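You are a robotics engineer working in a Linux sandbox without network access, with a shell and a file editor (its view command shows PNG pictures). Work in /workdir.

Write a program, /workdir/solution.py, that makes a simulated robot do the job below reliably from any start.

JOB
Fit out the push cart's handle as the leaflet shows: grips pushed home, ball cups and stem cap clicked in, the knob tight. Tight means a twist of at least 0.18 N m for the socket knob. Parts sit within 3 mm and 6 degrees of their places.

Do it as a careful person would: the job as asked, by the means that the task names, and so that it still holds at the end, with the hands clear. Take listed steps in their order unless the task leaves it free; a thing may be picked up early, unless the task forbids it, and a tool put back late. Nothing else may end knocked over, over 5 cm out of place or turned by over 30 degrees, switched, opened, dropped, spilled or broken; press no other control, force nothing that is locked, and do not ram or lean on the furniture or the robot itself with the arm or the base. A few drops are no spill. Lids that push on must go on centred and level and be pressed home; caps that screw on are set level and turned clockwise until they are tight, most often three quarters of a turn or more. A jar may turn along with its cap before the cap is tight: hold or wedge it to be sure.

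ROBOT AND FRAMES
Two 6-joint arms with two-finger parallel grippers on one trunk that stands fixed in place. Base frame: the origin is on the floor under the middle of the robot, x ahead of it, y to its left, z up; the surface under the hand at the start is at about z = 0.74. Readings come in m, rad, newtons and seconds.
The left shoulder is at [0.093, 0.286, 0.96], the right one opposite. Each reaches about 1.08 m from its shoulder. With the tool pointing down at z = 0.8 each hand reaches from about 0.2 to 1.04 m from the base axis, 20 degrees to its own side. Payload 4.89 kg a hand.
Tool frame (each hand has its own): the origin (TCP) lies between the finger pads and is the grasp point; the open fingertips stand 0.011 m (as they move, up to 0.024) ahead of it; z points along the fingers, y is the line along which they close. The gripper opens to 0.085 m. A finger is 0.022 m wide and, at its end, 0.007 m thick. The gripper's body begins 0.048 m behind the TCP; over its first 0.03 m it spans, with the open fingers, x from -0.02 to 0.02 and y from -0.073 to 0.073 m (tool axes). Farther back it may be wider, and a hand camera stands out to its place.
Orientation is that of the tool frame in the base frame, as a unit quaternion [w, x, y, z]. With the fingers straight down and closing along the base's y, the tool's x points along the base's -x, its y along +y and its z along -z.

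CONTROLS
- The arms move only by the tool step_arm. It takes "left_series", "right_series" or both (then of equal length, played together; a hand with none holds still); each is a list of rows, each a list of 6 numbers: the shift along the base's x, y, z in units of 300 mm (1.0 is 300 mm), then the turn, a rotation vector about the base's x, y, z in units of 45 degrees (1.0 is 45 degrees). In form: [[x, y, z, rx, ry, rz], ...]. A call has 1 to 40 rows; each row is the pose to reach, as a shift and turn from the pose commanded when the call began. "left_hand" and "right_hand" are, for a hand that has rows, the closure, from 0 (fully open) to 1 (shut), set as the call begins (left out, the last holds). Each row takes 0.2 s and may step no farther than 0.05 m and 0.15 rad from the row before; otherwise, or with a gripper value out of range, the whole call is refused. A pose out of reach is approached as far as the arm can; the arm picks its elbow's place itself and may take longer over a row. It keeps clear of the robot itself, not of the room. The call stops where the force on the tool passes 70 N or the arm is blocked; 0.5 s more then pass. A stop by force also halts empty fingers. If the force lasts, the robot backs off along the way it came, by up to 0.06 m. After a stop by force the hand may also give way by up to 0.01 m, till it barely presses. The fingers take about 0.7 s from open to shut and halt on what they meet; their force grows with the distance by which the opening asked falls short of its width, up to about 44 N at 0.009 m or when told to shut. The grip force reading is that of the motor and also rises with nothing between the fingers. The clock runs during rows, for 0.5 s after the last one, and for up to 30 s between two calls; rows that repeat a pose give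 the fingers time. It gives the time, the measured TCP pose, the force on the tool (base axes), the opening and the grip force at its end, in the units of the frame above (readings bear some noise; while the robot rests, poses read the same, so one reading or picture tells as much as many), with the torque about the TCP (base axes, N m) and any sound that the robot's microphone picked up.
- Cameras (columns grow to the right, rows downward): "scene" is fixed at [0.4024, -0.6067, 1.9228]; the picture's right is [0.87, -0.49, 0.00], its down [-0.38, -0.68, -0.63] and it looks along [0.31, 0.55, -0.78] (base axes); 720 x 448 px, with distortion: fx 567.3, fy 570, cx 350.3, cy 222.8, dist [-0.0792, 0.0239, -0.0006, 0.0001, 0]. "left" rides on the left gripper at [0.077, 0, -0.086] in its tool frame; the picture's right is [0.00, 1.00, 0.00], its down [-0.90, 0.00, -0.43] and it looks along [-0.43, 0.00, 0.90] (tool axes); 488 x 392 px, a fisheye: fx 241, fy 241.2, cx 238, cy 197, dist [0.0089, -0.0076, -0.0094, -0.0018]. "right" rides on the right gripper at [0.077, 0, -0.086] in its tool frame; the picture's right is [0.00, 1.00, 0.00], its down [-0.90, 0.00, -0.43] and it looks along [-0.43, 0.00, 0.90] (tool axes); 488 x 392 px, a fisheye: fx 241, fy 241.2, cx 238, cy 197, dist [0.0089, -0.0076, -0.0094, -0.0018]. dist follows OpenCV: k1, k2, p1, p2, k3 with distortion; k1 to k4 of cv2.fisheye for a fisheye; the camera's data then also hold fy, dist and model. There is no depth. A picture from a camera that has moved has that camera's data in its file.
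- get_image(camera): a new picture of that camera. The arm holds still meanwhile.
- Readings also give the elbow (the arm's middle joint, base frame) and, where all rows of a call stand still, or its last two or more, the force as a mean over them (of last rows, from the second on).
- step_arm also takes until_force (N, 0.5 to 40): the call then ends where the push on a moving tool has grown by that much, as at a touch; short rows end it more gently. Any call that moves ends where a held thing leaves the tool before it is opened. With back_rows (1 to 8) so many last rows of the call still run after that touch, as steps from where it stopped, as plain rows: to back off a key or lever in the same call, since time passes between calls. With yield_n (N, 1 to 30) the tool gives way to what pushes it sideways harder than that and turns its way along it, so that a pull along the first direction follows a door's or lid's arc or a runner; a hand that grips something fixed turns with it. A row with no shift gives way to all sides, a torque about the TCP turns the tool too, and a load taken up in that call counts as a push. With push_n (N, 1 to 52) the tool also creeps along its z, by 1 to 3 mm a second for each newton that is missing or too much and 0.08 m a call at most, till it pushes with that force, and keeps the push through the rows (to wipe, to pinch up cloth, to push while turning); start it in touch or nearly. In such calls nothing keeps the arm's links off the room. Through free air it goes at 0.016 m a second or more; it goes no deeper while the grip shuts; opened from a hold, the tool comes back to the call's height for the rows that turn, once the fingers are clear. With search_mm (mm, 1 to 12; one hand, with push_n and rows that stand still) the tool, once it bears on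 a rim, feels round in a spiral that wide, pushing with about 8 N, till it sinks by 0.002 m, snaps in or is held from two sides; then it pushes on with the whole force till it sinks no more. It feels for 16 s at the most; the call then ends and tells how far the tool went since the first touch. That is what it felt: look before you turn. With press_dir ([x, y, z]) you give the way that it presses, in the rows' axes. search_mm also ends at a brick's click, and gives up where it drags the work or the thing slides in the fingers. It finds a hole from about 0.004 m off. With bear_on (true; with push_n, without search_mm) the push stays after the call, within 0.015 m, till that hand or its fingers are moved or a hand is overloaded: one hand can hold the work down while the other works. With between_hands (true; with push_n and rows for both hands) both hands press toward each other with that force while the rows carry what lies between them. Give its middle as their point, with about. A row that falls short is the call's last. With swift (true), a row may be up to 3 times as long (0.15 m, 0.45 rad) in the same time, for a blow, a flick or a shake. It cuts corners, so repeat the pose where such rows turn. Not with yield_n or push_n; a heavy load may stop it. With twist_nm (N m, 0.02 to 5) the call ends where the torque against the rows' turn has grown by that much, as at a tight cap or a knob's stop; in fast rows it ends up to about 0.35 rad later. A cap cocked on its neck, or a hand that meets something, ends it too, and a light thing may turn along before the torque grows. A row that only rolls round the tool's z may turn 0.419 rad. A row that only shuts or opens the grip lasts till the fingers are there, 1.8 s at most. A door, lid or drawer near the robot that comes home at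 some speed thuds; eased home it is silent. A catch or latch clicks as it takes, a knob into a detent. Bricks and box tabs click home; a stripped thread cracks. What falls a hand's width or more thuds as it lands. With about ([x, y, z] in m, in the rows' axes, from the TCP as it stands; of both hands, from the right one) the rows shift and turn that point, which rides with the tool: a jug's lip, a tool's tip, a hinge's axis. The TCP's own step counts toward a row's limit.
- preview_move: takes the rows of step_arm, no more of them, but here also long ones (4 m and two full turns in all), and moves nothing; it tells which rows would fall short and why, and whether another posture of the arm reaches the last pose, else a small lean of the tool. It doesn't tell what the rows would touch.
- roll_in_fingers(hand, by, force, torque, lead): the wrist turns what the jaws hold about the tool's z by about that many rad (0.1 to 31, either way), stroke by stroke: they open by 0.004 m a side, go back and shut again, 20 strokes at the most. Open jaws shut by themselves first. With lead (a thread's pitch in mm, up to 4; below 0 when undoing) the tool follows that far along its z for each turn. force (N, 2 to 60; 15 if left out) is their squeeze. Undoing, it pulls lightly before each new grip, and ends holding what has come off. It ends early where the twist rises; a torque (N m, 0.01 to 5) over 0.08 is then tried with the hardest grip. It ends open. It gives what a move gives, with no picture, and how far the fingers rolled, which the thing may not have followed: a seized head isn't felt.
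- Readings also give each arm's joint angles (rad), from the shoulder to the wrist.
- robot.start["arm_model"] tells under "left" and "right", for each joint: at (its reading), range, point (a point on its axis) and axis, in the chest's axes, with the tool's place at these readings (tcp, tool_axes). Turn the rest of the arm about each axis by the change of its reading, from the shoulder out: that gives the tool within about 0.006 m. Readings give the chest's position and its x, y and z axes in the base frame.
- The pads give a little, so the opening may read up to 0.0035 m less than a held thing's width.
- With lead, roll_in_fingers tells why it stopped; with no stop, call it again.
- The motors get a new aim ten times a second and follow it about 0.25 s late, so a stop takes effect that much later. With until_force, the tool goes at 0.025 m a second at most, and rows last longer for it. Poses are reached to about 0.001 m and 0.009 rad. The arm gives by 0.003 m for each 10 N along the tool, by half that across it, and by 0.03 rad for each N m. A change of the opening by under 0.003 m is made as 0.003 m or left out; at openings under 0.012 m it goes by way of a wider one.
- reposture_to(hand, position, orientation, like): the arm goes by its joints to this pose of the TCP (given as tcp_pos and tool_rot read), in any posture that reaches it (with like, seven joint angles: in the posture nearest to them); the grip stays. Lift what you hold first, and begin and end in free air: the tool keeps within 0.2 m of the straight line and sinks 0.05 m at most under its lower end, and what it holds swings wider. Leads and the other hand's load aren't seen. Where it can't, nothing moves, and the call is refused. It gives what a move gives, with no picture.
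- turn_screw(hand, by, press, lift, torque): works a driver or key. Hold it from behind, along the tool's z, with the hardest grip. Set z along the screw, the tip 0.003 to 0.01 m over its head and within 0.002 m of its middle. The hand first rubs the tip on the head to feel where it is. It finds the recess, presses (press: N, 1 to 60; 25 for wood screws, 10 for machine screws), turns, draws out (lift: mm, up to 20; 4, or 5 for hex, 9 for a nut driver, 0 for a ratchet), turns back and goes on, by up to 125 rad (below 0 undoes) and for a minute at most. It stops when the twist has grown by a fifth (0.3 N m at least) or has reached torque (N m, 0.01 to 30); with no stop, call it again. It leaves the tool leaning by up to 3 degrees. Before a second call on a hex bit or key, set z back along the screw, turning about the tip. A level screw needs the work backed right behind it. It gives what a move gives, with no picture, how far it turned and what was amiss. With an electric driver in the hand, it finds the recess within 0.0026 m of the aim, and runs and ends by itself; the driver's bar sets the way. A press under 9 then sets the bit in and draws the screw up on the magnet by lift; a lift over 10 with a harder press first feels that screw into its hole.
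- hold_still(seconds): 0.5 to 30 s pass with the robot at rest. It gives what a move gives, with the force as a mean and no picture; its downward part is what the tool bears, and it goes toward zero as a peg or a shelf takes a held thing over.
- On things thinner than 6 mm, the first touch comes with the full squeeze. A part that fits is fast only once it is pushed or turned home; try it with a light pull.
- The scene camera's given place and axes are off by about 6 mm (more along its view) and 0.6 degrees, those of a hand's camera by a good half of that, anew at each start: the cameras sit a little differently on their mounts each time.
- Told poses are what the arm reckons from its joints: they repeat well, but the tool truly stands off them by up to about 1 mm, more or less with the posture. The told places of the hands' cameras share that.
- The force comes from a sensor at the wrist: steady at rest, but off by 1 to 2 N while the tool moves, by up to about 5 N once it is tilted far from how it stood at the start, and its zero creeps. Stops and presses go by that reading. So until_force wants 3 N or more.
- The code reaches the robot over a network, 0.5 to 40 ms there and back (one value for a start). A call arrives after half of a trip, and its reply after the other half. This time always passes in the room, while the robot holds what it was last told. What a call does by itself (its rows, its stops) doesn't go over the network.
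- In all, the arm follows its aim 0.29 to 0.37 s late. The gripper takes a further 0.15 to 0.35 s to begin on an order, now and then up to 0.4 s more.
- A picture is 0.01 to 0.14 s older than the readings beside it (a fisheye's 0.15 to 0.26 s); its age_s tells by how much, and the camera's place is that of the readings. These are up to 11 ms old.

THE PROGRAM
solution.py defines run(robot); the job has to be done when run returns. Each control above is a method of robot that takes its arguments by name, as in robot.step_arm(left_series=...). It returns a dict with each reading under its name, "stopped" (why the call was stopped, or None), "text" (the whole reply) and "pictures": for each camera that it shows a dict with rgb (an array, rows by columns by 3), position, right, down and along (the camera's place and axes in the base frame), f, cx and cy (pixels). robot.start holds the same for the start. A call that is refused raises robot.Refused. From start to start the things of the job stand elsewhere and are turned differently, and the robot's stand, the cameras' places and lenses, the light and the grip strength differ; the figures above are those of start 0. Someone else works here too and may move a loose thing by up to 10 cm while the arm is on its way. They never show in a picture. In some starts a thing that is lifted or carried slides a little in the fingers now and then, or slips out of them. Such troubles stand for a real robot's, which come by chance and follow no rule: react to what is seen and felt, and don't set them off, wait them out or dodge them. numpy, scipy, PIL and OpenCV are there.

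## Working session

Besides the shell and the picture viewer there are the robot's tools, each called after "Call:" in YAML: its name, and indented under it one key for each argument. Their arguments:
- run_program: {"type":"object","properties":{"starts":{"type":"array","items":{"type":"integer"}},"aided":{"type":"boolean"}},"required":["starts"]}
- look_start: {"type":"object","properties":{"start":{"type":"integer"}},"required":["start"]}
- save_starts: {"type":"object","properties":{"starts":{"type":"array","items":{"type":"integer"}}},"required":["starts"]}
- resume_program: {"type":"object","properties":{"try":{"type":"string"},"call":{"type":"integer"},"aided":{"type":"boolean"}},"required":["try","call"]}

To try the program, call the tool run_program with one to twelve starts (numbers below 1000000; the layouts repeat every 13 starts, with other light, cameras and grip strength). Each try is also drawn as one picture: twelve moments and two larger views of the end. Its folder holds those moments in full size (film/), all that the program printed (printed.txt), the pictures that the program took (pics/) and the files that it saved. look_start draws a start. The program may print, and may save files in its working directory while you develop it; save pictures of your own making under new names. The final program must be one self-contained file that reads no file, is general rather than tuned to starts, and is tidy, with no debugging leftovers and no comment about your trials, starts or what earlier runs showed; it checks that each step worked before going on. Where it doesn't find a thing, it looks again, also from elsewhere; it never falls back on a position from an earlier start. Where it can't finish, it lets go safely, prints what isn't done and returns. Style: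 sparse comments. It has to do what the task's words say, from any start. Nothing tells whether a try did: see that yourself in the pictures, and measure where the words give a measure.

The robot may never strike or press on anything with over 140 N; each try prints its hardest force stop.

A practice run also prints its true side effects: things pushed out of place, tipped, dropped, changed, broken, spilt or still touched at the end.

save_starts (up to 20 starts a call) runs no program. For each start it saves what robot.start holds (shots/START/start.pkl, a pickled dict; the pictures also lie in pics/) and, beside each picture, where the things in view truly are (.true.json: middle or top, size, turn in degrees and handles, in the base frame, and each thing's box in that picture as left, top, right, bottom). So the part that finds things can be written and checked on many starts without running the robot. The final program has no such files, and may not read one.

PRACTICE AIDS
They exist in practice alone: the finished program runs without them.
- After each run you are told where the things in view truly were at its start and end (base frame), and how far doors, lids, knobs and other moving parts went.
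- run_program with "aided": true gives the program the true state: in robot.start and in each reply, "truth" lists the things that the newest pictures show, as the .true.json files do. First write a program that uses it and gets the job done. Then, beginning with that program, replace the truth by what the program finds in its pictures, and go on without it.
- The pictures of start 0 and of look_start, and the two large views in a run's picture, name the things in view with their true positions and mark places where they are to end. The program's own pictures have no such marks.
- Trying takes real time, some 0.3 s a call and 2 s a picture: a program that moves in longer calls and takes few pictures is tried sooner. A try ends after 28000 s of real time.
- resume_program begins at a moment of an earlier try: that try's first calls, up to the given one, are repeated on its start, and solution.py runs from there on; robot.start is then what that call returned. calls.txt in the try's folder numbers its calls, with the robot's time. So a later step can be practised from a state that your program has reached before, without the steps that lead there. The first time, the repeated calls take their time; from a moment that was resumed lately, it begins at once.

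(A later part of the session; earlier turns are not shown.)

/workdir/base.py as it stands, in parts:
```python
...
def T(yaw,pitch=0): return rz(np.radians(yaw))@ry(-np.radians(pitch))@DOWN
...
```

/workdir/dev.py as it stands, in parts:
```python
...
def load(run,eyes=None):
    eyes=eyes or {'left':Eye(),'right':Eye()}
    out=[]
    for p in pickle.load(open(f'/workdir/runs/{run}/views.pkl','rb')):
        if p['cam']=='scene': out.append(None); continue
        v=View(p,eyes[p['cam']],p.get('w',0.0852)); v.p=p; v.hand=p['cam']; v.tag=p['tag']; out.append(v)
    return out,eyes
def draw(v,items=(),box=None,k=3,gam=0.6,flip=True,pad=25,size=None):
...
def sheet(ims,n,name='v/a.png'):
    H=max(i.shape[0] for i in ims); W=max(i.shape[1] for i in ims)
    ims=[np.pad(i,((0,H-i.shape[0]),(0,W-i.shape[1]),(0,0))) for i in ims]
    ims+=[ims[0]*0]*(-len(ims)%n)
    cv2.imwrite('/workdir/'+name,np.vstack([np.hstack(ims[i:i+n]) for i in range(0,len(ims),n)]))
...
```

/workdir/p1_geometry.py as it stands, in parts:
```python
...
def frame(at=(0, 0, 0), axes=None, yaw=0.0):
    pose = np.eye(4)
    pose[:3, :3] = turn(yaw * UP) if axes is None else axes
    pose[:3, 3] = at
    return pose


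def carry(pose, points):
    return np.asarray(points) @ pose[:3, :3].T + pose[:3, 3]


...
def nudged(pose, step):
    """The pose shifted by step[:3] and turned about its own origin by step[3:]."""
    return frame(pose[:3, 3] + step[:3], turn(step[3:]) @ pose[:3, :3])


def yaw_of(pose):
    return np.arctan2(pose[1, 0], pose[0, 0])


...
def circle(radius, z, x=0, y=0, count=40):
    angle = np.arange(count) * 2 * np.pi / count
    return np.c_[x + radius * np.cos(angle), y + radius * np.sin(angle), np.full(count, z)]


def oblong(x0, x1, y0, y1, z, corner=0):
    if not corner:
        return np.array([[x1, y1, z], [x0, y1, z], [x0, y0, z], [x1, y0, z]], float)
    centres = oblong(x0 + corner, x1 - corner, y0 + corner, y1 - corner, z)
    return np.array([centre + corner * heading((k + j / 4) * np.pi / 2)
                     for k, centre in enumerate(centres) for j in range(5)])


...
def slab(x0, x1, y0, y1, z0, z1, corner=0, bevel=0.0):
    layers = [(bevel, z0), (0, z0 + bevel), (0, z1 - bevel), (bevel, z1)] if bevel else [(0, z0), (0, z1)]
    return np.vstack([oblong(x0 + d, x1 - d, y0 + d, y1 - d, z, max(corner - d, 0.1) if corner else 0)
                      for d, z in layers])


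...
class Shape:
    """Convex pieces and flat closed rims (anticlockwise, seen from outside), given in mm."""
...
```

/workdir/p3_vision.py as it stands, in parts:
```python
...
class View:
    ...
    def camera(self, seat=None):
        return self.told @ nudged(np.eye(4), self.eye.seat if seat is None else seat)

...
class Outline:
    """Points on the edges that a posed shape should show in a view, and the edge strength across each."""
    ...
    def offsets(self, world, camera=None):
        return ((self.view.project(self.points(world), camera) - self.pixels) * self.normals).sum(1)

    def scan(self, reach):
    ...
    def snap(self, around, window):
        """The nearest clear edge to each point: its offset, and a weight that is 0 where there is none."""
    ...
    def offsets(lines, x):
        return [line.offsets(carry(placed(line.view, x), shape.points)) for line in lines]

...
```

```bash
cd /workdir && cat dev.py base.py t2.py
```

```text
import pickle,json,sys,time
for f in ('p1_geometry','p2_models','p3_vision','p4_finding'): exec(compile(open(f'/workdir/{f}.py').read(),f,'exec'))
np.set_printoptions(precision=4,suppress=True,linewidth=190)
def load(run,eyes=None):
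    eyes=eyes or {'left':Eye(),'right':Eye()}
    out=[]
    for p in pickle.load(open(f'/workdir/runs/{run}/views.pkl','rb')):
        if p['cam']=='scene': out.append(None); continue
        v=View(p,eyes[p['cam']],p.get('w',0.0852)); v.p=p; v.hand=p['cam']; v.tag=p['tag']; out.append(v)
    return out,eyes
def draw(v,items=(),box=None,k=3,gam=0.6,flip=True,pad=25,size=None):
    im=cv2.resize(np.ascontiguousarray(v.rgb[:,:,::-1]),None,fx=k,fy=k,interpolation=cv2.INTER_CUBIC)
    im=(255*(np.clip(im,0,255)/255)**gam).astype(np.uint8); allp=[]
    for shape,pose in items:
        L=Outline(v,shape,pose,spacing=max(1.5,7/k)); allp.append(L.pixels)
        for q,o in zip(L.pixels,L.outer):
            q=((q+.5)*k-.5).round().astype(int); im[q[1]:q[1]+2,q[0]:q[0]+2]=(255,0,255) if o else (0,255,255)
    if size is not None:
        c=np.vstack(allp); c=(c.min(0)+c.max(0))/2 if len(c) else np.array([244,196]); c=np.clip(c,np.array(size)/2,[488,392]-np.array(size)/2); a=(c-np.array(size)/2).astype(int); box=(*a,*(a+size))
    if box is not None: im=im[int(box[1]*k):int(box[1]*k)+int((box[3]-box[1])*k),int(box[0]*k):int(box[0]*k)+int((box[2]-box[0])*k)]
    return np.ascontiguousarray(im[::-1,::-1]) if flip else im
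def sheet(ims,n,name='v/a.png'):
    H=max(i.shape[0] for i in ims); W=max(i.shape[1] for i in ims)
    ims=[np.pad(i,((0,H-i.shape[0]),(0,W-i.shape[1]),(0,0))) for i in ims]
    ims+=[ims[0]*0]*(-len(ims)%n)
    cv2.imwrite('/workdir/'+name,np.vstack([np.hstack(ims[i:i+n]) for i in range(0,len(ims),n)]))
def fitdims(groups,make,d0,windows=(4,3,2,1.5,1.2),prior=1.0):
    """groups: list of (views,pose,freedom,held); make(**dims)->(pieces,rims)"""
    names=list(d0); x0=np.r_[[d0[k] for k in names],np.zeros(sum(len(g[2]) for g in groups))]; x=x0.copy(); nd=len(names)
    def poses(x):
        o=nd; P=[]
        for g in groups:
            n=len(g[2]); P.append(nudged(g[1],x[o:o+n]@np.array(g[2]).reshape(n,6))); o+=n
        return P
    def pts(x):
        a,b=make(**dict(zip(names,x[:nd]))); return np.vstack(list(a)+list(b))*MM
    for w in windows:
        sh=Shape(*make(**dict(zip(names,x[:nd])))); L=[]
        for gi,(g,P) in enumerate(zip(groups,poses(x))):
            for v in g[0]:
                l=Outline(v,sh,v.tool@P if g[3] else P)
                if len(l.pixels)>3: l.scan(np.ceil(w)); L.append((gi,l,*l.snap(np.zeros(len(l.pixels)),w)))
        def res(x):
            p=pts(x); P=poses(x)
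            return np.r_[np.concatenate([(l.offsets(carry(l.view.tool@P[gi] if groups[gi][3] else P[gi],p))-t)*np.sqrt(wt) for gi,l,t,wt in L]),(x-x0)*prior*0.3]
        x=least_squares(res,x,loss='soft_l1',f_scale=max(.3,w/5),diff_step=None,max_nfev=8,x_scale=1.0).x
    r=res(x); print({k:round(float(a),2) for k,a in zip(names,x)},'med',np.median(abs(r[r!=0])).round(2))
    return Shape(*make(**dict(zip(names,x[:nd])))),poses(x)
import numpy as np, cv2, pickle
from scipy.spatial.transform import Rotation as Rot
np.set_printoptions(precision=4,suppress=True,linewidth=170)
DOWN=np.array([[-1.,0,0],[0,1,0],[0,0,-1]])
def rz(a): return Rot.from_rotvec([0,0,a]).as_matrix()
def ry(a): return Rot.from_rotvec([0,a,0]).as_matrix()
def rx(a): return Rot.from_rotvec([a,0,0]).as_matrix()
def T(yaw,pitch=0): return rz(np.radians(yaw))@ry(-np.radians(pitch))@DOWN
KNOWN=('tcp_pos','tool_rot','ft_force','wrist_torque','gripper_width','finger_force','joint angles','elbow','chest','time_s','joints allow','mean force')
class Bot:
    def __init__(s,robot):
        s.r=robot; s.last=robot.start; s.pics=[]; s.n=0
    def pos(s,h): return np.array(s.last[h+'_tcp_pos'],float)
    def rot(s,h):
        w,x,y,z=s.last[h+'_tool_rot']; return Rot.from_quat([x,y,z,w]).as_matrix()
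    def force(s,h): return np.array(s.last[h+'_ft_force'],float)
    def show(s,h,tag=''): print(s.n,tag,'t',s.last['time_s'],s.pos(h),'F',s.force(h),'M',s.last[h+'_wrist_torque'],'w',s.last[h+'_gripper_width'],s.last[h+'_finger_force'])
    def call(s,name,**k):
        r=getattr(s.r,name)(**k); s.n+=1
        if 'left_tcp_pos' in r: s.last=r
        if name!='get_image':
            for l in r['text'].split('\n'):
                if not any(x in l.split(':')[0] for x in KNOWN): print('   |',l[:300])
        return r
    def rows(s,h,rows,grip=None,**k):
        a={h+'_series':[[float(v) for v in np.r_[np.array(r[:3])/0.3,np.array(r[3:])/(np.pi/4)]] for r in rows]}
        if grip is not None: a[h+'_hand']=float(np.clip(1-grip/0.085,0,1))
        return s.call('step_arm',**a,**k)
    def by(s,h,d=(0,0,0),w=(0,0,0),grip=None,step=0.04,hold=0,**k):
        n=int(max(1,np.ceil(np.linalg.norm(d)/step),np.ceil(np.linalg.norm(w)/0.14)))
        n=min(n,40-hold)
        rows=[np.r_[d,w]*(i+1)/n for i in range(n)]
        return s.rows(h,rows+[rows[-1]]*hold,grip,**k)
    def go(s,h,p=None,R=None,**k):
        p0,R0=s.pos(h),s.rot(h)
        d=np.zeros(3) if p is None else np.asarray(p,float)-p0
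        w=np.zeros(3) if R is None else Rot.from_matrix(R@R0.T).as_rotvec()
        return s.by(h,d,w,**k)
    def look(s,cam,tag=''):
        r=s.call('get_image',camera=cam)
        p=r['pictures'][cam]; p=dict(p); p['tag']=tag; p['cam']=cam
        if cam!='scene': p['tcp']=s.pos(cam); p['R']=s.rot(cam); p['w']=s.last[cam+'_gripper_width']
        o='left' if cam=='right' else 'right'
        p['otcp']=s.pos(o); p['oR']=s.rot(o)
        p['truth']=r.get('truth')
        s.pics.append(p); return p
    def save(s): pickle.dump(s.pics,open('views.pkl','wb'))
from dev import *
cal={}
for s in (1,3,4,5,6,7,0):
    t=time.time()
    V,E=load(f'006_start{s}' if s else '003_start0')
    if s:
        V[0].learn_cast(); V[1].learn_cast(); g=spot_console(V[:2])
        sel={'left':[v for v in V if v.hand=='left' and v.tag in 'abcd'],'right':[v for v in V if v.hand=='right' and v.tag in 'efgh']}
    else:
        V[5].learn_cast(); V[21].learn_cast(); g=frame([.809,.09,.79])
        sel={'left':[V[i] for i in (5,6,7,8,9,10,12,13,19)],'right':V[20:25]}
    print(s,g[:3,3],yaw_of(g)/DEG)
    for h in sel:
        P,e=calibrate(sel[h],g); print('  ',h,P[:3,3]*1e3,round(yaw_of(P)/DEG,2),P[2,:2],E[h].seat*1e3,round(e,2),E[h].cast)
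        cal[s,h]=(E[h].seat,E[h].cast,P)
        print('      ',[((fit_pose([v],CONSOLE,P,steps(x=1,y=1,z=1),(2,2))[0]-P)[:3,3]*1e3).round(1).tolist() for v in sel[h]])
    print(time.time()-t)
pickle.dump(cal,open('cal.pkl','wb'))
```

```bash
cd /workdir && cat > t3.py <<'EOF'
from dev import *
cal=pickle.load(open('cal.pkl','rb'))
def get(s):
    V,E=load(f'006_start{s}')
    for h in E: E[h].seat,E[h].cast,_=cal[s,h]
    return V,E
if __name__=='__main__':
    V,E=get(1)
    print([(i,v.hand,v.tag) for i,v in enumerate(V)])
    ims=[draw(v,[(CONSOLE,cal[1,v.hand][2])],k=2) for v in V if (v.hand=='left' and v.tag in 'ab') or (v.hand=='right' and v.tag in 'ef')]
    sheet(ims,2)
EOF
python3 t3.py
```

```text
[(0, 'left', 'over'), (1, 'right', 'over'), (2, 'left', 'a'), (3, 'right', 'a'), (4, 'left', 'b'), (5, 'left', 'c'), (6, 'left', 'd'), (7, 'left', 'e'), (8, 'right', 'e'), (9, 'left', 'f'), (10, 'right', 'f'), (11, 'right', 'g'), (12, 'right', 'h')]
```

View /workdir/v/a.png

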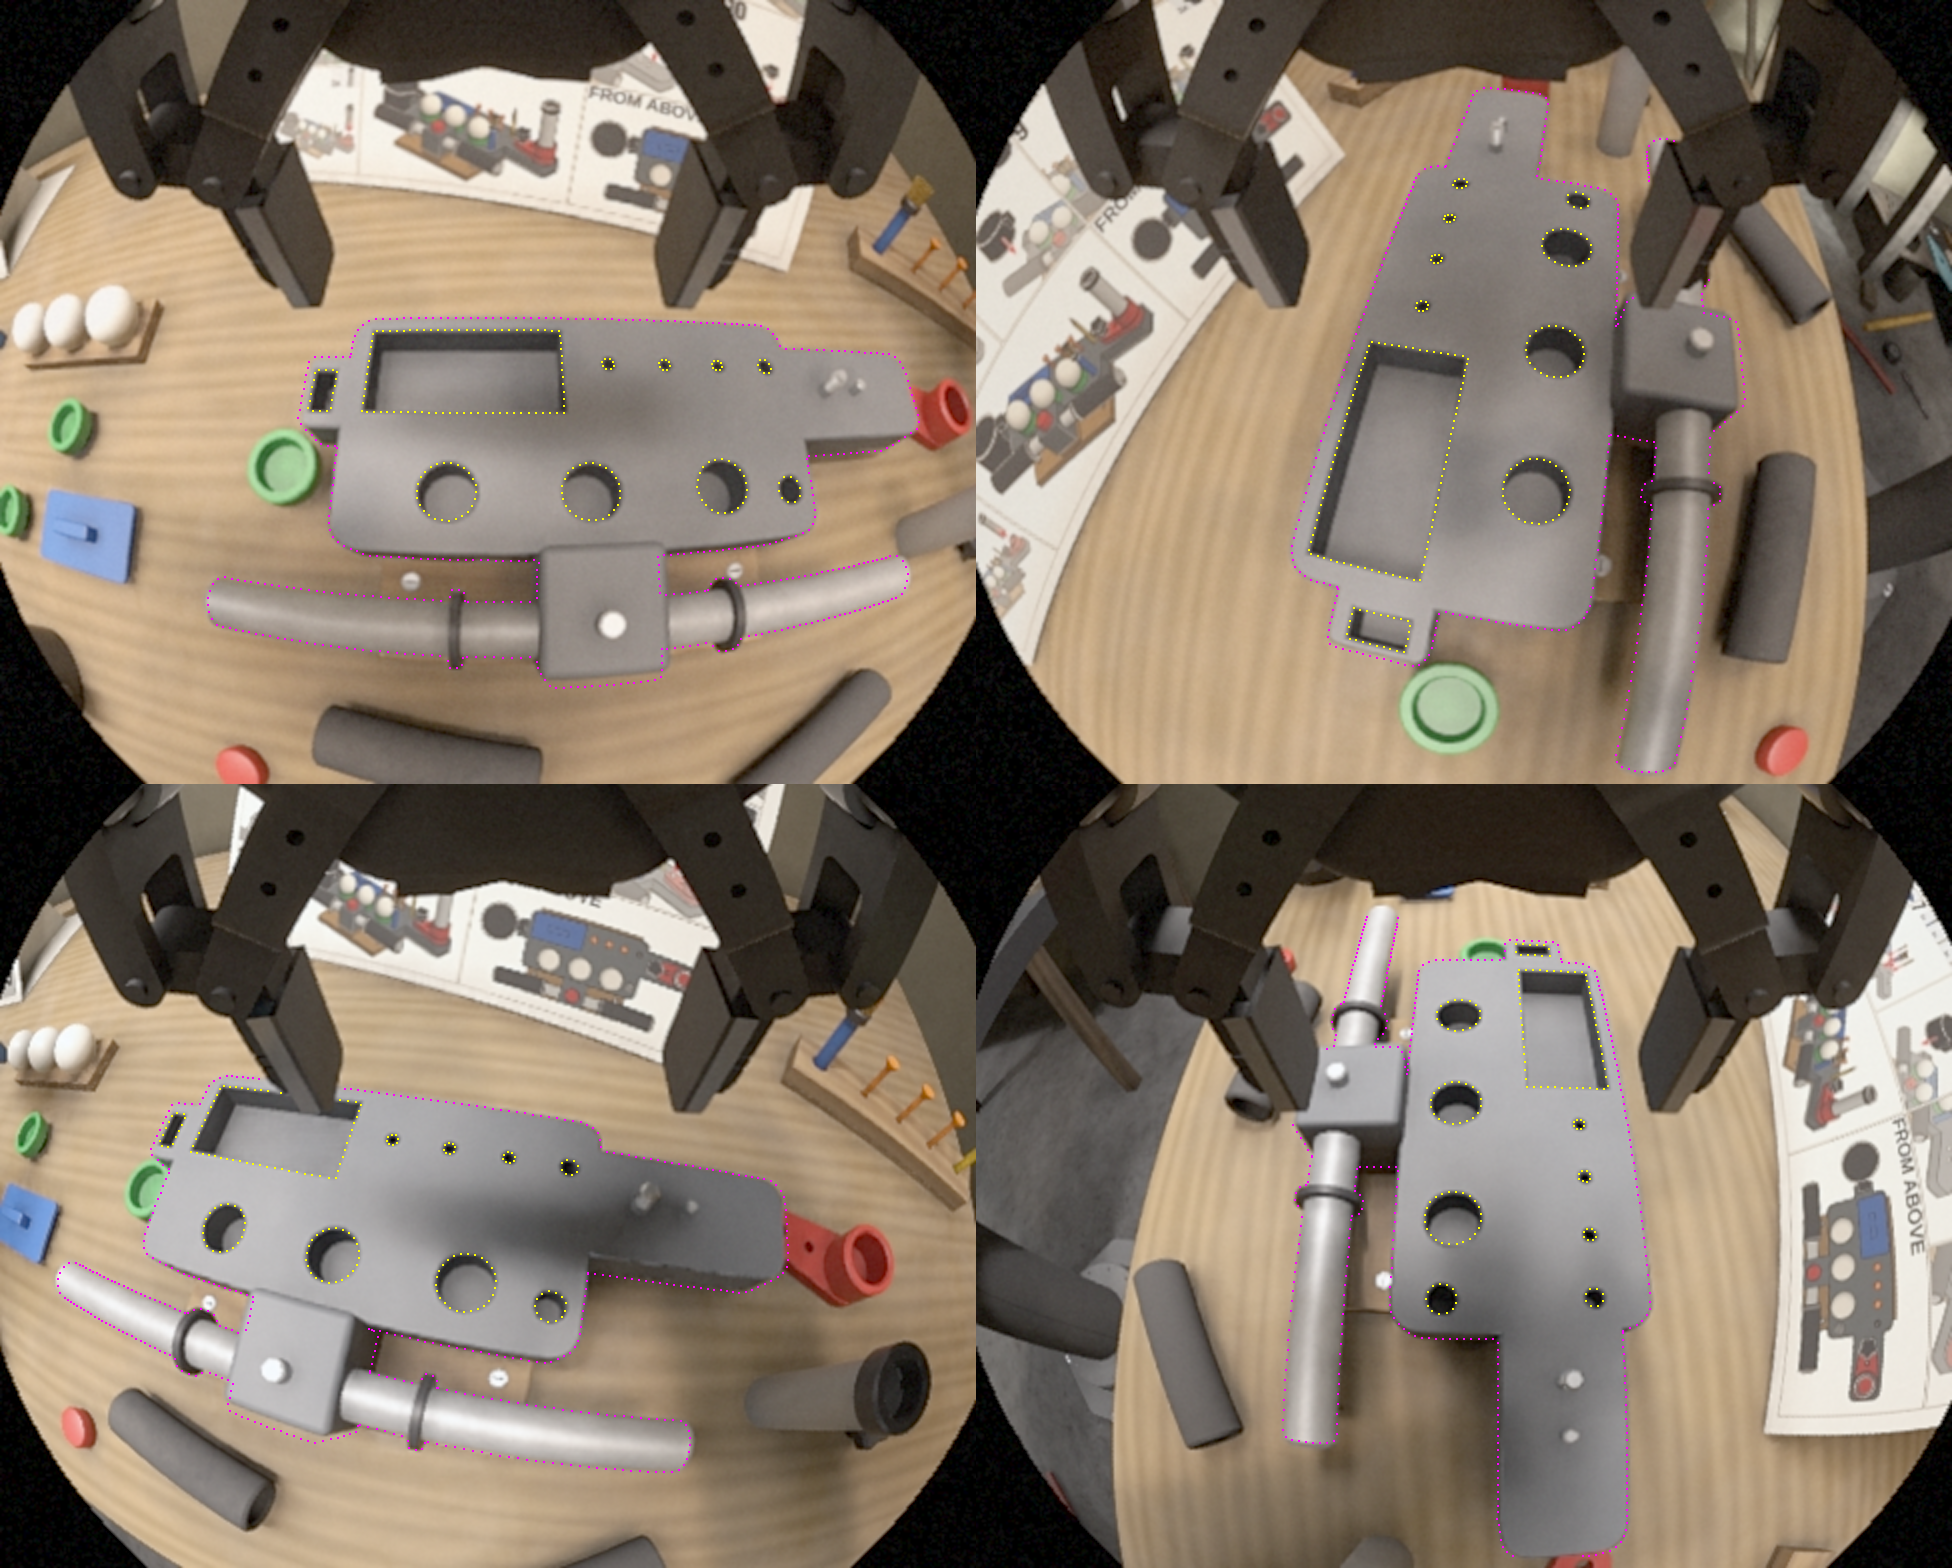

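```bash
cd /workdir && cat > t4.py <<'EOF'
from t3 import *
import scipy.sparse as sp
d0=dict(x0=-25.5,x1=85,y1=109.5,th=30,ax0=20.5,ax1=71.3,ay=207,tx0=28.5,tx1=63.5,ty=131,tth=20,bx0=-77,bx1=-26,by=21,bz0=-18,bz1=18,
 barx=-56,barz=2,barr=11,end=158,c0=52,c1=56,cr=15.5,px=-56,pr=4.7,pz=24,sx=46,sy=-130,sr=3.5,sz=17,qy=-152,qr=2.7,qz=7,
 cupr=12.4,teer=2.8,brr=6.4,penr=4,t0=35.2,t1=77.9,t2=9.7,t3=100.3,s0=35.3,s1=56.6,s2=115.3,s3=126.7,cupy=60,teex=60,corner=11)
def make(**k):
    class o: pass
    o.__dict__; d=type('d',(),k)
    ab=lambda p:p[:,[0,2,1]]+[d.barx,0,d.barz]
    return ([slab(d.x0,d.x1,-d.y1,d.y1,-d.th,0,d.corner),slab(d.ax0,d.ax1,-d.ay,-90,-d.th,0,d.corner),slab(d.tx0,d.tx1,100,d.ty,-d.tth,0,3),slab(d.bx0,d.bx1,-d.by,d.by,d.bz0,d.bz1,3,1.5),
      ab(rod(d.barr,-d.end,d.end,1.5)),ab(rod(d.cr,d.c0,d.c1)),ab(rod(d.cr,-d.c1,-d.c0))],
      [circle(d.cupr,0,0,y) for y in (-d.cupy,0,d.cupy)]+[circle(d.teer,0,d.teex,y) for y in (-12,-40,-68)]+[circle(d.brr,0,-4,-96),circle(d.penr,0,d.teex,-96),oblong(d.t0,d.t1,d.t2,d.t3,0),oblong(d.s0,d.s1,d.s2,d.s3,0),
       circle(d.pr,d.pz,d.px,0)])
names=list(d0); nd=len(names); G=[]
for s in (1,3,4,5,6,7):
    V,E=get(s)
    for h in E: G.append((s,h,E[h],cal[s,h][2],[v for v in V if v.hand==h and v.tag in ('abcd' if h=='left' else 'efgh')]))
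sc=np.r_[[MM]*3,[MM*3]*3,[MM]*3,[MM*2]*3]
x=np.r_[[d0[k] for k in names],np.concatenate([np.r_[g[2].seat,np.zeros(6)]/sc for g in G])]; x0=x.copy()
def pose(i,x):
    P=G[i][3]; P=frame(P[:3,3],yaw=yaw_of(P)); return nudged(P,(x[nd+12*i:nd+12*i+12]*sc)[6:])
def pts(x):
    a,b=make(**dict(zip(names,x[:nd]))); return np.vstack(a+b)*MM
for w in (4,3,2,1.5,1.2,1.2):
    sh=Shape(*make(**dict(zip(names,x[:nd]))),'grey'); L=[]
    for i,g in enumerate(G):
        g[2].seat=(x[nd+12*i:nd+12*i+12]*sc)[:6]
        for v in g[4]:
            l=Outline(v,sh,pose(i,x),spacing=2).scan(np.ceil(w)); L.append((i,l,*l.snap(np.zeros(len(l.pixels)),w)))
    def res(x):
        p=pts(x); W=[carry(pose(i,x),p) for i in range(len(G))]
        return np.concatenate([(l.offsets(W[i],l.view.camera((x[nd+12*i:nd+12*i+12]*sc)[:6]))-t)*np.sqrt(wt) for i,l,t,wt in L])
    owner=np.concatenate([np.full(len(t),i) for i,l,t,wt in L])
    r=res(x); J=np.zeros((len(r),len(x)),np.float32)
    for k in range(nd): e=np.zeros(len(x)); e[k]=.05; J[:,k]=(res(x+e)-r)/.05
    for k in range(12):
        e=np.zeros(len(x)); e[nd+k::12]=.05; c=(res(x+e)-r)/.05; J[np.arange(len(r)),nd+12*owner+k]=c
    pr=np.r_[np.full(nd,.3),np.tile([.1]*6+[.01]*3+[8,8,.01],len(G))]; dx=np.zeros(len(x))
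    for it in range(6):
        tr=1/(1+((r+J@dx)/max(.3,w/5))**2)
        dx=np.linalg.solve(J.T@(tr[:,None].astype(np.float32)*J)+np.diag(pr**2),-J.T@(tr*r)-pr**2*(x-x0))
    x+=dx; print(w,np.median(abs(r[r!=0])))
print({k:round(float(a),2) for k,a in zip(names,x)})
for i,g in enumerate(G):
    P=pose(i,x); print(g[0],g[1],P[:3,3]*1e3,round(yaw_of(P)/DEG,2),P[2,:2],(x[nd+12*i:nd+12*i+12]*sc)[:6]*1e3)
sheet([draw(v,[(sh,pose(i,x))],k=2) for i in (2,3) for v in G[i][4][1:3]],2)
EOF
time python3 t4.py
```

```text
4 0.36850170563393014
3 0.2777255706042263
2 0.26084569914457245
1.5 0.2388392490307112
1.2 0.2163739663260515
1.2 0.2098930878258663
{'x0': -25.72, 'x1': 86.28, 'y1': 110.21, 'th': 26.11, 'ax0': 20.58, 'ax1': 72.45, 'ay': 206.31, 'tx0': 28.56, 'tx1': 64.16, 'ty': 130.44, 'tth': 25.32, 'bx0': -73.74, 'bx1': -25.91, 'by': 22.88, 'bz0': -14.43, 'bz1': 20.24, 'barx': -55.74, 'barz': 3.61, 'barr': 11.05, 'end': 158.33, 'c0': 52.12, 'c1': 55.87, 'cr': 15.67, 'px': -53.71, 'pr': 4.23, 'pz': 29.09, 'sx': 46.0, 'sy': -130.0, 'sr': 3.5, 'sz': 17.0, 'qy': -152.0, 'qr': 2.7, 'qz': 7.0, 'cupr': 12.74, 'teer': 2.74, 'brr': 6.75, 'penr': 4.0, 't0': 35.93, 't1': 78.45, 't2': 9.76, 't3': 100.51, 's0': 35.83, 's1': 56.96, 's2': 115.87, 's3': 126.95, 'cupy': 60.07, 'teex': 60.37, 'corner': 11.55}
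1 left [810.1398  90.1956 789.6747] -0.08 [0. 0.] [-2.6344 -0.272   2.6542 -3.2257  6.4037 -2.448 ]
1 right [808.4773  90.6814 788.7476] 0.12 [ 0. -0.] [ 1.0199  4.9353  1.6823 -2.3683  2.3965 -3.9547]
3 left [809.3754  90.5201 789.3944] 0.03 [-0.  0.] [-0.1729 -0.4995 -0.6942  0.0373  6.0162 10.8281]
3 right [808.3466  90.893  787.9126] -0.04 [-0.  0.] [-0.1971  0.7883  4.0562  1.2723 -0.6631  0.8487]
4 left [809.2399  88.9992 790.4744] -0.14 [0. 0.] [ 0.2125 -0.0265 -1.5897  4.8167  1.808  -1.0466]
4 right [809.9532  90.0299 789.0839] -0.03 [ 0. -0.] [-2.3868 -0.2932 -5.6264  2.3326  4.2764 -4.4297]
5 left [808.7409  90.4185 789.4846] -0.21 [ 0. -0.] [-0.4029  1.9137 -0.7179  0.9907 -4.0511  0.2277]
5 right [808.1538  89.9319 788.7609] 0.05 [ 0. -0.] [ 2.429   0.7296  1.2076 -8.7749  4.0356  5.6463]
6 left [808.3915  90.3009 789.0826] 0.04 [-0.     -0.0001] [-2.8764  4.3668  0.1676  0.2374  2.4138 -1.6631]
6 right [808.9453  88.9009 789.3232] -0.06 [ 0.     -0.0001] [ 0.7813 -1.089   2.215   1.6783  4.1016 -0.2526]
7 left [808.8651  90.569  788.0816] 0.03 [-0.  0.] [-2.9372 -3.6965 -1.5017 -2.5202 -0.4493  2.9975]
7 right [808.8768  90.4532 788.0909] 0.07 [-0.  0.] [-0.8059  0.4638  6.082  -8.1526  1.8557  3.4085]
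real	0m9.066s
user	0m10.424s
sys	0m0.475s
```

View /workdir/v/a.png

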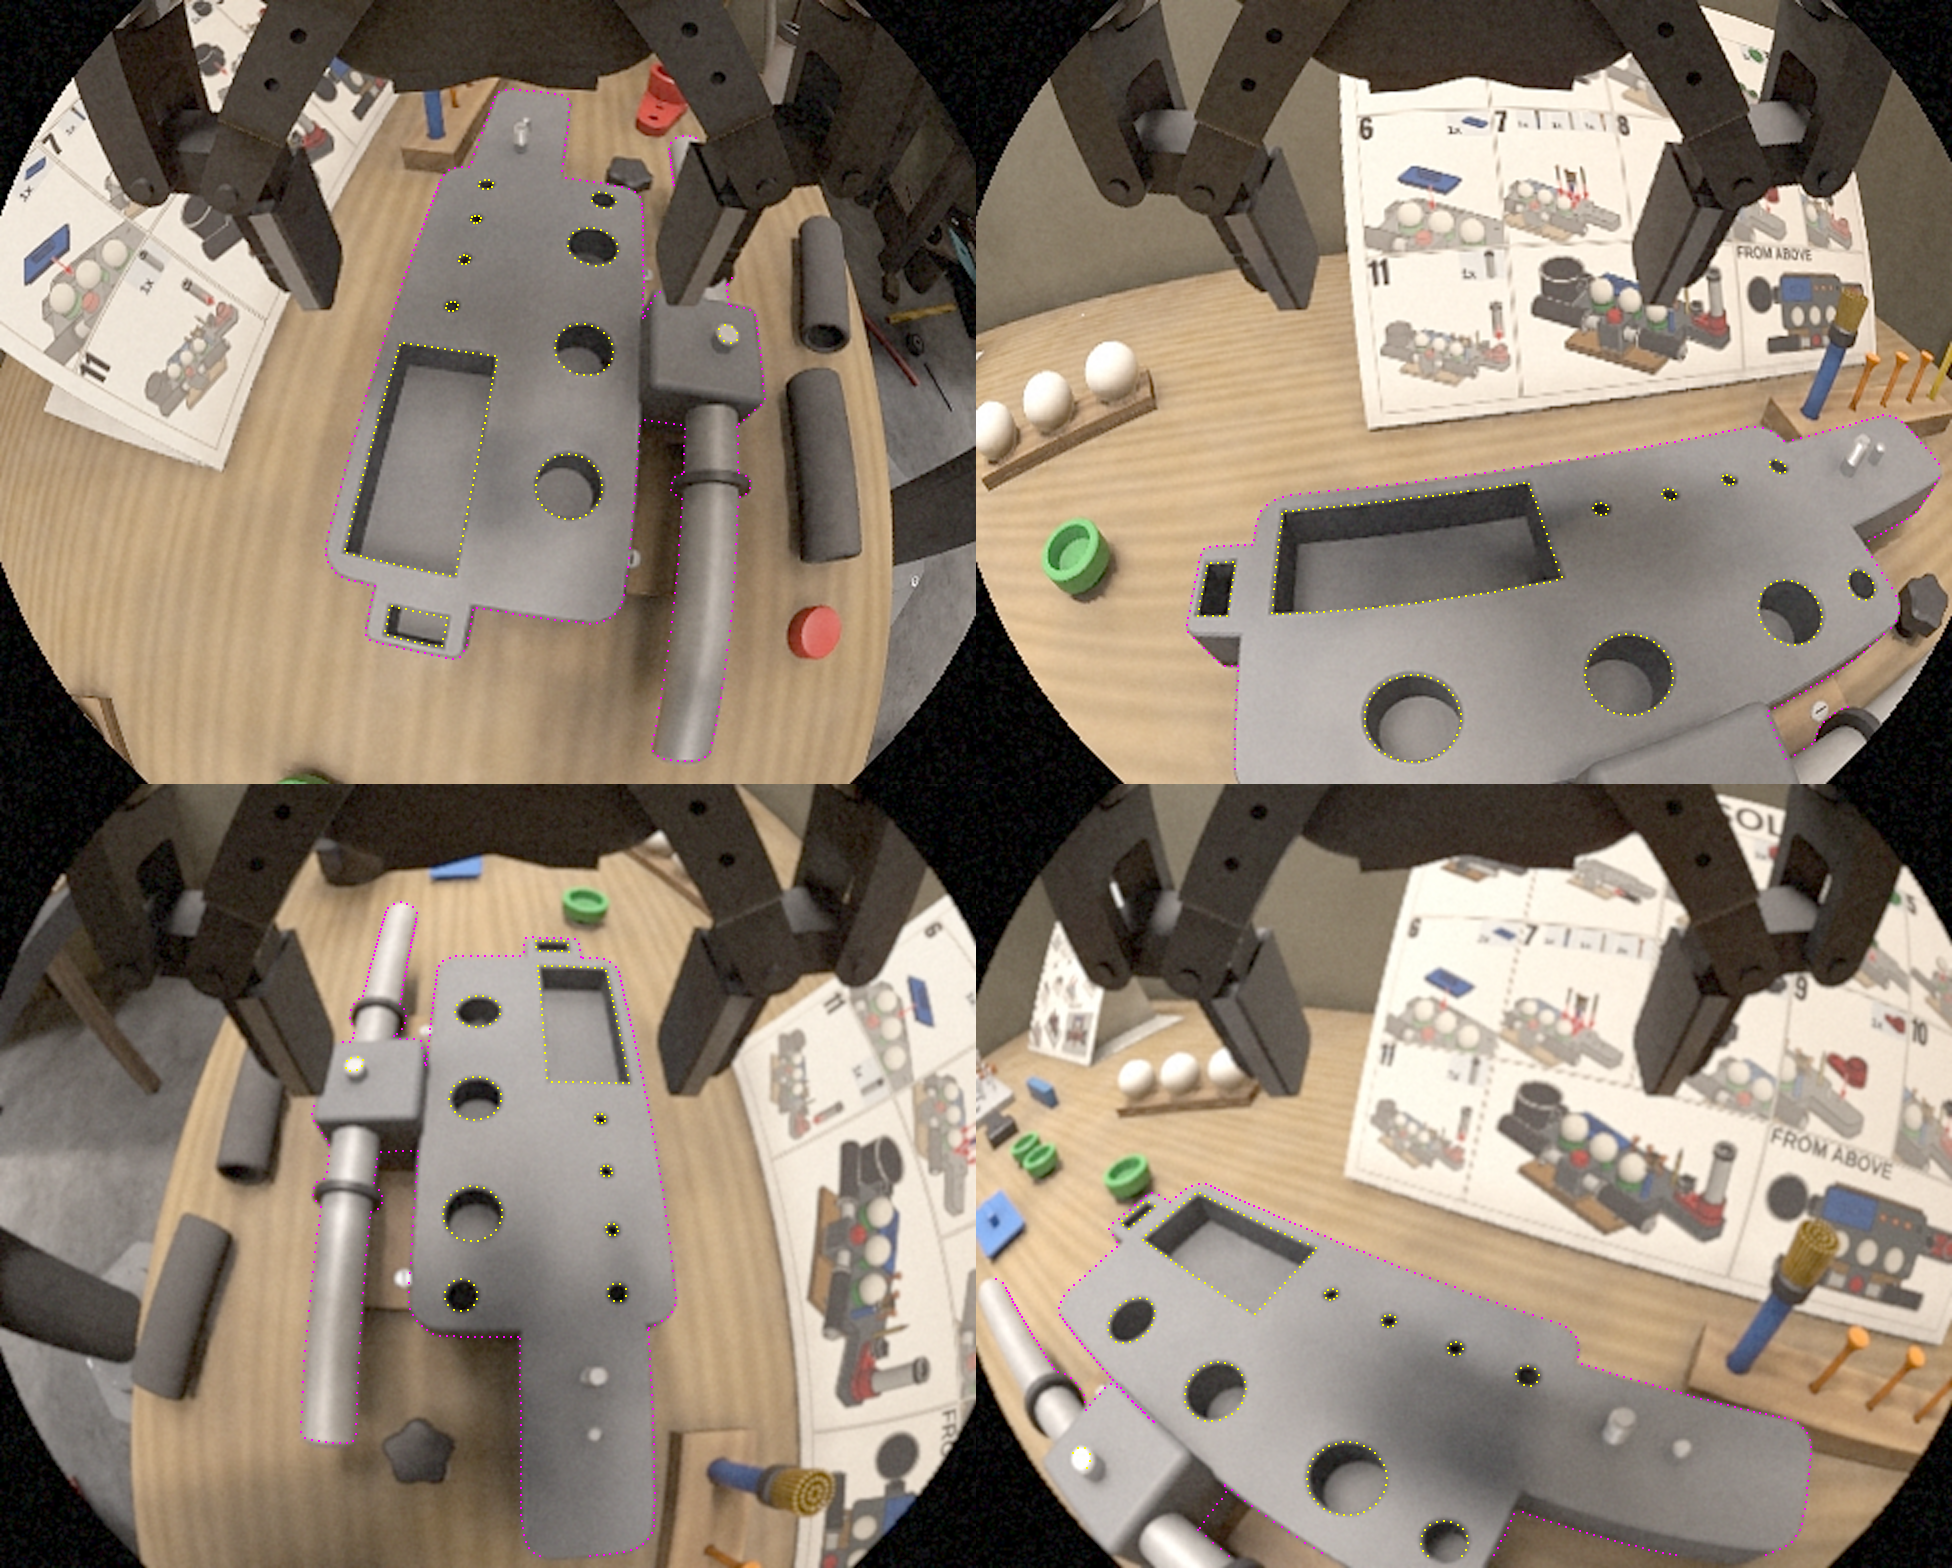

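```bash
cd /workdir && cat start0/pics/000_scene.json | head -c 600; ls start0/pics shots/0 shots/0/pics; python3 - <<'EOF'
import json,glob
for f in glob.glob('/workdir/shots/0/pics/*true.json'):
    print(f); d=json.load(open(f))
    for t in (d if isinstance(d,list) else d.get('things',d)): print('  ',t)
EOF
```

```text
{"position": [0.4024, -0.6067, 1.9228], "right": [0.8703, -0.4926, 0.0], "down": [-0.3835, -0.6776, -0.6275], "along": [0.3091, 0.5461, -0.7786], "f": 567.3, "cx": 350.3, "cy": 222.8, "fy": 570.0, "dist": [-0.0792, 0.0239, -0.0006, 0.0001, 0], "model": "radial", "age_s": 0.039}shots/0:
pics
start.pkl

shots/0/pics:
000_left.json
000_left.png
000_left.true.json
000_right.json
000_right.png
000_right.true.json
000_scene.json
000_scene.png
000_scene.true.json

start0/pics:
000_left.json
000_left.png
000_right.json
000_right.png
000_scene.json
000_scene.png
/workdir/shots/0/pics/000_scene.true.json
   {'name': 'foam grip', 'centre': [0.72, 0.267, 0.756], 'size': [0.1, 0.033, 0.033], 'yaw': -89.0, 'tilt': 0, 'foot_top_z': [0.74, 0.773], 'box': [275, 209, 303, 244]}
   {'name': 'foam grip', 'centre': [0.665, 0.103, 0.756], 'size': [0.1, 0.033, 0.033], 'yaw': -57.0, 'tilt': 0, 'foot_top_z': [0.74, 0.773], 'box': [277, 267, 299, 283]}
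   {'name': 'golf ball', 'centre': [0.942, 0.435, 0.77], 'size': [0.043, 0.043, 0.043], 'yaw': -86.0, 'tilt': 0, 'foot_top_z': [0.749, 0.791], 'box': [325, 147, 340, 161]}
   {'name': 'golf ball', 'centre': [0.946, 0.377, 0.77], 'size': [0.043, 0.043, 0.043], 'yaw': -86.0, 'tilt': 0, 'foot_top_z': [0.749, 0.791], 'box': [336, 159, 351, 173]}
   {'name': 'golf ball', 'centre': [0.95, 0.319, 0.77], 'size': [0.043, 0.043, 0.043], 'yaw': -86.0, 'tilt': 0, 'foot_top_z': [0.749, 0.791], 'box': [347, 171, 362, 186]}
   {'name': 'golf tee', 'centre': [0.938, -0.14, 0.772], 'size': [0.011, 0.011, 0.054], 'yaw': -65.0, 'tilt': 3, 'foot_top_z': [0.745, 0.799], 'box': [446, 296, 453, 309]}
   {'name': 'golf tee', 'centre': [0.954, -0.172, 0.772], 'size': [0.011, 0.011, 0.054], 'yaw': -65.0, 'tilt': 3, 'foot_top_z': [0.745, 0.799], 'box': [459, 305, 466, 317]}
   {'name': 'golf tee', 'centre': [0.969, -0.205, 0.772], 'size': [0.011, 0.011, 0.054], 'yaw': -65.0, 'tilt': 3, 'foot_top_z': [0.745, 0.799], 'box': [473, 312, 480, 324]}
   {'name': 'score pencil', 'centre': [0.982, -0.237, 0.789], 'size': [0.007, 0.007, 0.088], 'yaw': -65.0, 'tilt': 0, 'foot_top_z': [0.745, 0.833], 'box': [486, 316, 494, 333]}
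   {'name': 'club brush', 'centre': [0.919, -0.102, 0.793], 'size': [0.018, 0.018, 0.096], 'yaw': -65.0, 'tilt': 0, 'foot_top_z': [0.745, 0.841], 'box': [429, 277, 439, 301]}
   {'name': 'console lid', 'centre': [0.772, 0.462, 0.752], 'size': [0.098, 0.05, 0.024], 'yaw': -93.0, 'tilt': 0, 'foot_top_z': [0.74, 0.764], 'box': [262, 160, 290, 188]}
   {'name': 'drink holder', 'centre': [0.67, 0.393, 0.768], 'size': [0.091, 0.076, 0.056], 'yaw': -78.0, 'tilt': 0, 'foot_top_z': [0.74, 0.796], 'box': [234, 180, 265, 214]}
   {'name': 'umbrella socket', 'centre': [0.838, -0.156, 0.758], 'size': [0.089, 0.042, 0.036], 'yaw': -116.0, 'tilt': 0, 'foot_top_z': [0.74, 0.776], 'box': [407, 316, 427, 353]}
   {'name': 'umbrella tube', 'centre': [0.746, -0.277, 0.795], 'size': [0.036, 0.036, 0.11], 'yaw': -98.0, 'tilt': 0, 'foot_top_z': [0.74, 0.85]}
   {'name': 'stem cap', 'centre': [0.658, 0.238, 0.747], 'size': [0.028, 0.028, 0.014], 'yaw': -56.0, 'tilt': 0, 'foot_top_z': [0.74, 0.754], 'box': [267, 240, 278, 251]}
   {'name': 'ball cup', 'centre': [0.908, 0.513, 0.751], 'size': [0.04, 0.04, 0.022], 'yaw': -106.0, 'tilt': 0, 'foot_top_z': [0.74, 0.762], 'box': [303, 139, 317, 152]}
/workdir/shots/0/pics/000_right.true.json
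   {'name': 'foam grip', 'centre': [0.72, 0.267, 0.756], 'size': [0.1, 0.033, 0.033], 'yaw': -89.0, 'tilt': 0, 'foot_top_z': [0.74, 0.773], 'box': [447, 172, 478, 190]}
   {'name': 'foam grip', 'centre': [0.665, 0.103, 0.756], 'size': [0.1, 0.033, 0.033], 'yaw': -57.0, 'tilt': 0, 'foot_top_z': [0.74, 0.773], 'box': [397, 123, 448, 174]}
   {'name': 'golf ball', 'centre': [0.942, 0.435, 0.77], 'size': [0.043, 0.043, 0.043], 'yaw': -86.0, 'tilt': 0, 'foot_top_z': [0.749, 0.791], 'box': [461, 247, 475, 266]}
   {'name': 'golf ball', 'centre': [0.946, 0.377, 0.77], 'size': [0.043, 0.043, 0.043], 'yaw': -86.0, 'tilt': 0, 'foot_top_z': [0.749, 0.791], 'box': [450, 251, 465, 270]}
   {'name': 'golf ball', 'centre': [0.95, 0.319, 0.77], 'size': [0.043, 0.043, 0.043], 'yaw': -86.0, 'tilt': 0, 'foot_top_z': [0.749, 0.791], 'box': [438, 255, 454, 275]}
   {'name': 'golf tee', 'centre': [0.938, -0.14, 0.772], 'size': [0.011, 0.011, 0.054], 'yaw': -65.0, 'tilt': 3, 'foot_top_z': [0.745, 0.799], 'box': [283, 278, 292, 297]}
   {'name': 'golf tee', 'centre': [0.954, -0.172, 0.772], 'size': [0.011, 0.011, 0.054], 'yaw': -65.0, 'tilt': 3, 'foot_top_z': [0.745, 0.799], 'box': [268, 284, 274, 302]}
   {'name': 'golf tee', 'centre': [0.969, -0.205, 0.772], 'size': [0.011, 0.011, 0.054], 'yaw': -65.0, 'tilt': 3, 'foot_top_z': [0.745, 0.799], 'box': [250, 289, 257, 307]}
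   {'name': 'score pencil', 'centre': [0.982, -0.237, 0.789], 'size': [0.007, 0.007, 0.088], 'yaw': -65.0, 'tilt': 0, 'foot_top_z': [0.745, 0.833], 'box': [234, 293, 238, 323]}
   {'name': 'club brush', 'centre': [0.919, -0.102, 0.793], 'size': [0.018, 0.018, 0.096], 'yaw': -65.0, 'tilt': 0, 'foot_top_z': [0.745, 0.841], 'box': [300, 268, 323, 307]}
   {'name': 'console lid', 'centre': [0.772, 0.462, 0.752], 'size': [0.098, 0.05, 0.024], 'yaw': -93.0, 'tilt': 0, 'foot_top_z': [0.74, 0.764], 'box': [479, 190, 497, 210]}
   {'name': 'drink holder', 'centre': [0.67, 0.393, 0.768], 'size': [0.091, 0.076, 0.056], 'yaw': -78.0, 'tilt': 0, 'foot_top_z': [0.74, 0.796], 'box': [479, 144, 504, 185]}
   {'name': 'umbrella socket', 'centre': [0.838, -0.156, 0.758], 'size': [0.089, 0.042, 0.036], 'yaw': -116.0, 'tilt': 0, 'foot_top_z': [0.74, 0.776], 'box': [259, 218, 303, 249]}
   {'name': 'umbrella tube', 'centre': [0.746, -0.277, 0.795], 'size': [0.036, 0.036, 0.11], 'yaw': -98.0, 'tilt': 0, 'foot_top_z': [0.74, 0.85], 'box': [189, 177, 221, 232]}
   {'name': 'stem cap', 'centre': [0.658, 0.238, 0.747], 'size': [0.028, 0.028, 0.014], 'yaw': -56.0, 'tilt': 0, 'foot_top_z': [0.74, 0.754], 'box': [454, 144, 466, 160]}
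   {'name': 'ball cup', 'centre': [0.908, 0.513, 0.751], 'size': [0.04, 0.04, 0.022], 'yaw': -106.0, 'tilt': 0, 'foot_top_z': [0.74, 0.762], 'box': [476, 234, 486, 248]}
/workdir/shots/0/pics/000_left.true.json
   {'name': 'foam grip', 'centre': [0.72, 0.267, 0.756], 'size': [0.1, 0.033, 0.033], 'yaw': -89.0, 'tilt': 0, 'foot_top_z': [0.74, 0.773], 'box': [112, 161, 173, 184]}
   {'name': 'foam grip', 'centre': [0.665, 0.103, 0.756], 'size': [0.1, 0.033, 0.033], 'yaw': -57.0, 'tilt': 0, 'foot_top_z': [0.74, 0.773], 'box': [45, 123, 86, 170]}
   {'name': 'golf ball', 'centre': [0.942, 0.435, 0.77], 'size': [0.043, 0.043, 0.043], 'yaw': -86.0, 'tilt': 0, 'foot_top_z': [0.749, 0.791], 'box': [229, 269, 251, 289]}
   {'name': 'golf ball', 'centre': [0.946, 0.377, 0.77], 'size': [0.043, 0.043, 0.043], 'yaw': -86.0, 'tilt': 0, 'foot_top_z': [0.749, 0.791], 'box': [201, 269, 223, 290]}
   {'name': 'golf ball', 'centre': [0.95, 0.319, 0.77], 'size': [0.043, 0.043, 0.043], 'yaw': -86.0, 'tilt': 0, 'foot_top_z': [0.749, 0.791], 'box': [174, 269, 195, 290]}
   {'name': 'golf tee', 'centre': [0.938, -0.14, 0.772], 'size': [0.011, 0.011, 0.054], 'yaw': -65.0, 'tilt': 3, 'foot_top_z': [0.745, 0.799]}
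   {'name': 'golf tee', 'centre': [0.954, -0.172, 0.772], 'size': [0.011, 0.011, 0.054], 'yaw': -65.0, 'tilt': 3, 'foot_top_z': [0.745, 0.799]}
   {'name': 'golf tee', 'centre': [0.969, -0.205, 0.772], 'size': [0.011, 0.011, 0.054], 'yaw': -65.0, 'tilt': 3, 'foot_top_z': [0.745, 0.799], 'box': [15, 257, 26, 271]}
   {'name': 'score pencil', 'centre': [0.982, -0.237, 0.789], 'size': [0.007, 0.007, 0.088], 'yaw': -65.0, 'tilt': 0, 'foot_top_z': [0.745, 0.833], 'box': [5, 256, 24, 282]}
   {'name': 'club brush', 'centre': [0.919, -0.102, 0.793], 'size': [0.018, 0.018, 0.096], 'yaw': -65.0, 'tilt': 0, 'foot_top_z': [0.745, 0.841], 'box': [16, 244, 43, 277]}
   {'name': 'console lid', 'centre': [0.772, 0.462, 0.752], 'size': [0.098, 0.05, 0.024], 'yaw': -93.0, 'tilt': 0, 'foot_top_z': [0.74, 0.764], 'box': [227, 183, 286, 213]}
   {'name': 'drink holder', 'centre': [0.67, 0.393, 0.768], 'size': [0.091, 0.076, 0.056], 'yaw': -78.0, 'tilt': 0, 'foot_top_z': [0.74, 0.796], 'box': [179, 115, 243, 171]}
   {'name': 'umbrella socket', 'centre': [0.838, -0.156, 0.758], 'size': [0.089, 0.042, 0.036], 'yaw': -116.0, 'tilt': 0, 'foot_top_z': [0.74, 0.776], 'box': [3, 207, 29, 231]}
   {'name': 'umbrella tube', 'centre': [0.746, -0.277, 0.795], 'size': [0.036, 0.036, 0.11], 'yaw': -98.0, 'tilt': 0, 'foot_top_z': [0.74, 0.85], 'box': [-28, 183, -6, 213]}
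   {'name': 'stem cap', 'centre': [0.658, 0.238, 0.747], 'size': [0.028, 0.028, 0.014], 'yaw': -56.0, 'tilt': 0, 'foot_top_z': [0.74, 0.754], 'box': [116, 127, 134, 146]}
   {'name': 'ball cup', 'centre': [0.908, 0.513, 0.751], 'size': [0.04, 0.04, 0.022], 'yaw': -106.0, 'tilt': 0, 'foot_top_z': [0.74, 0.762], 'box': [269, 251, 290, 270]}
```

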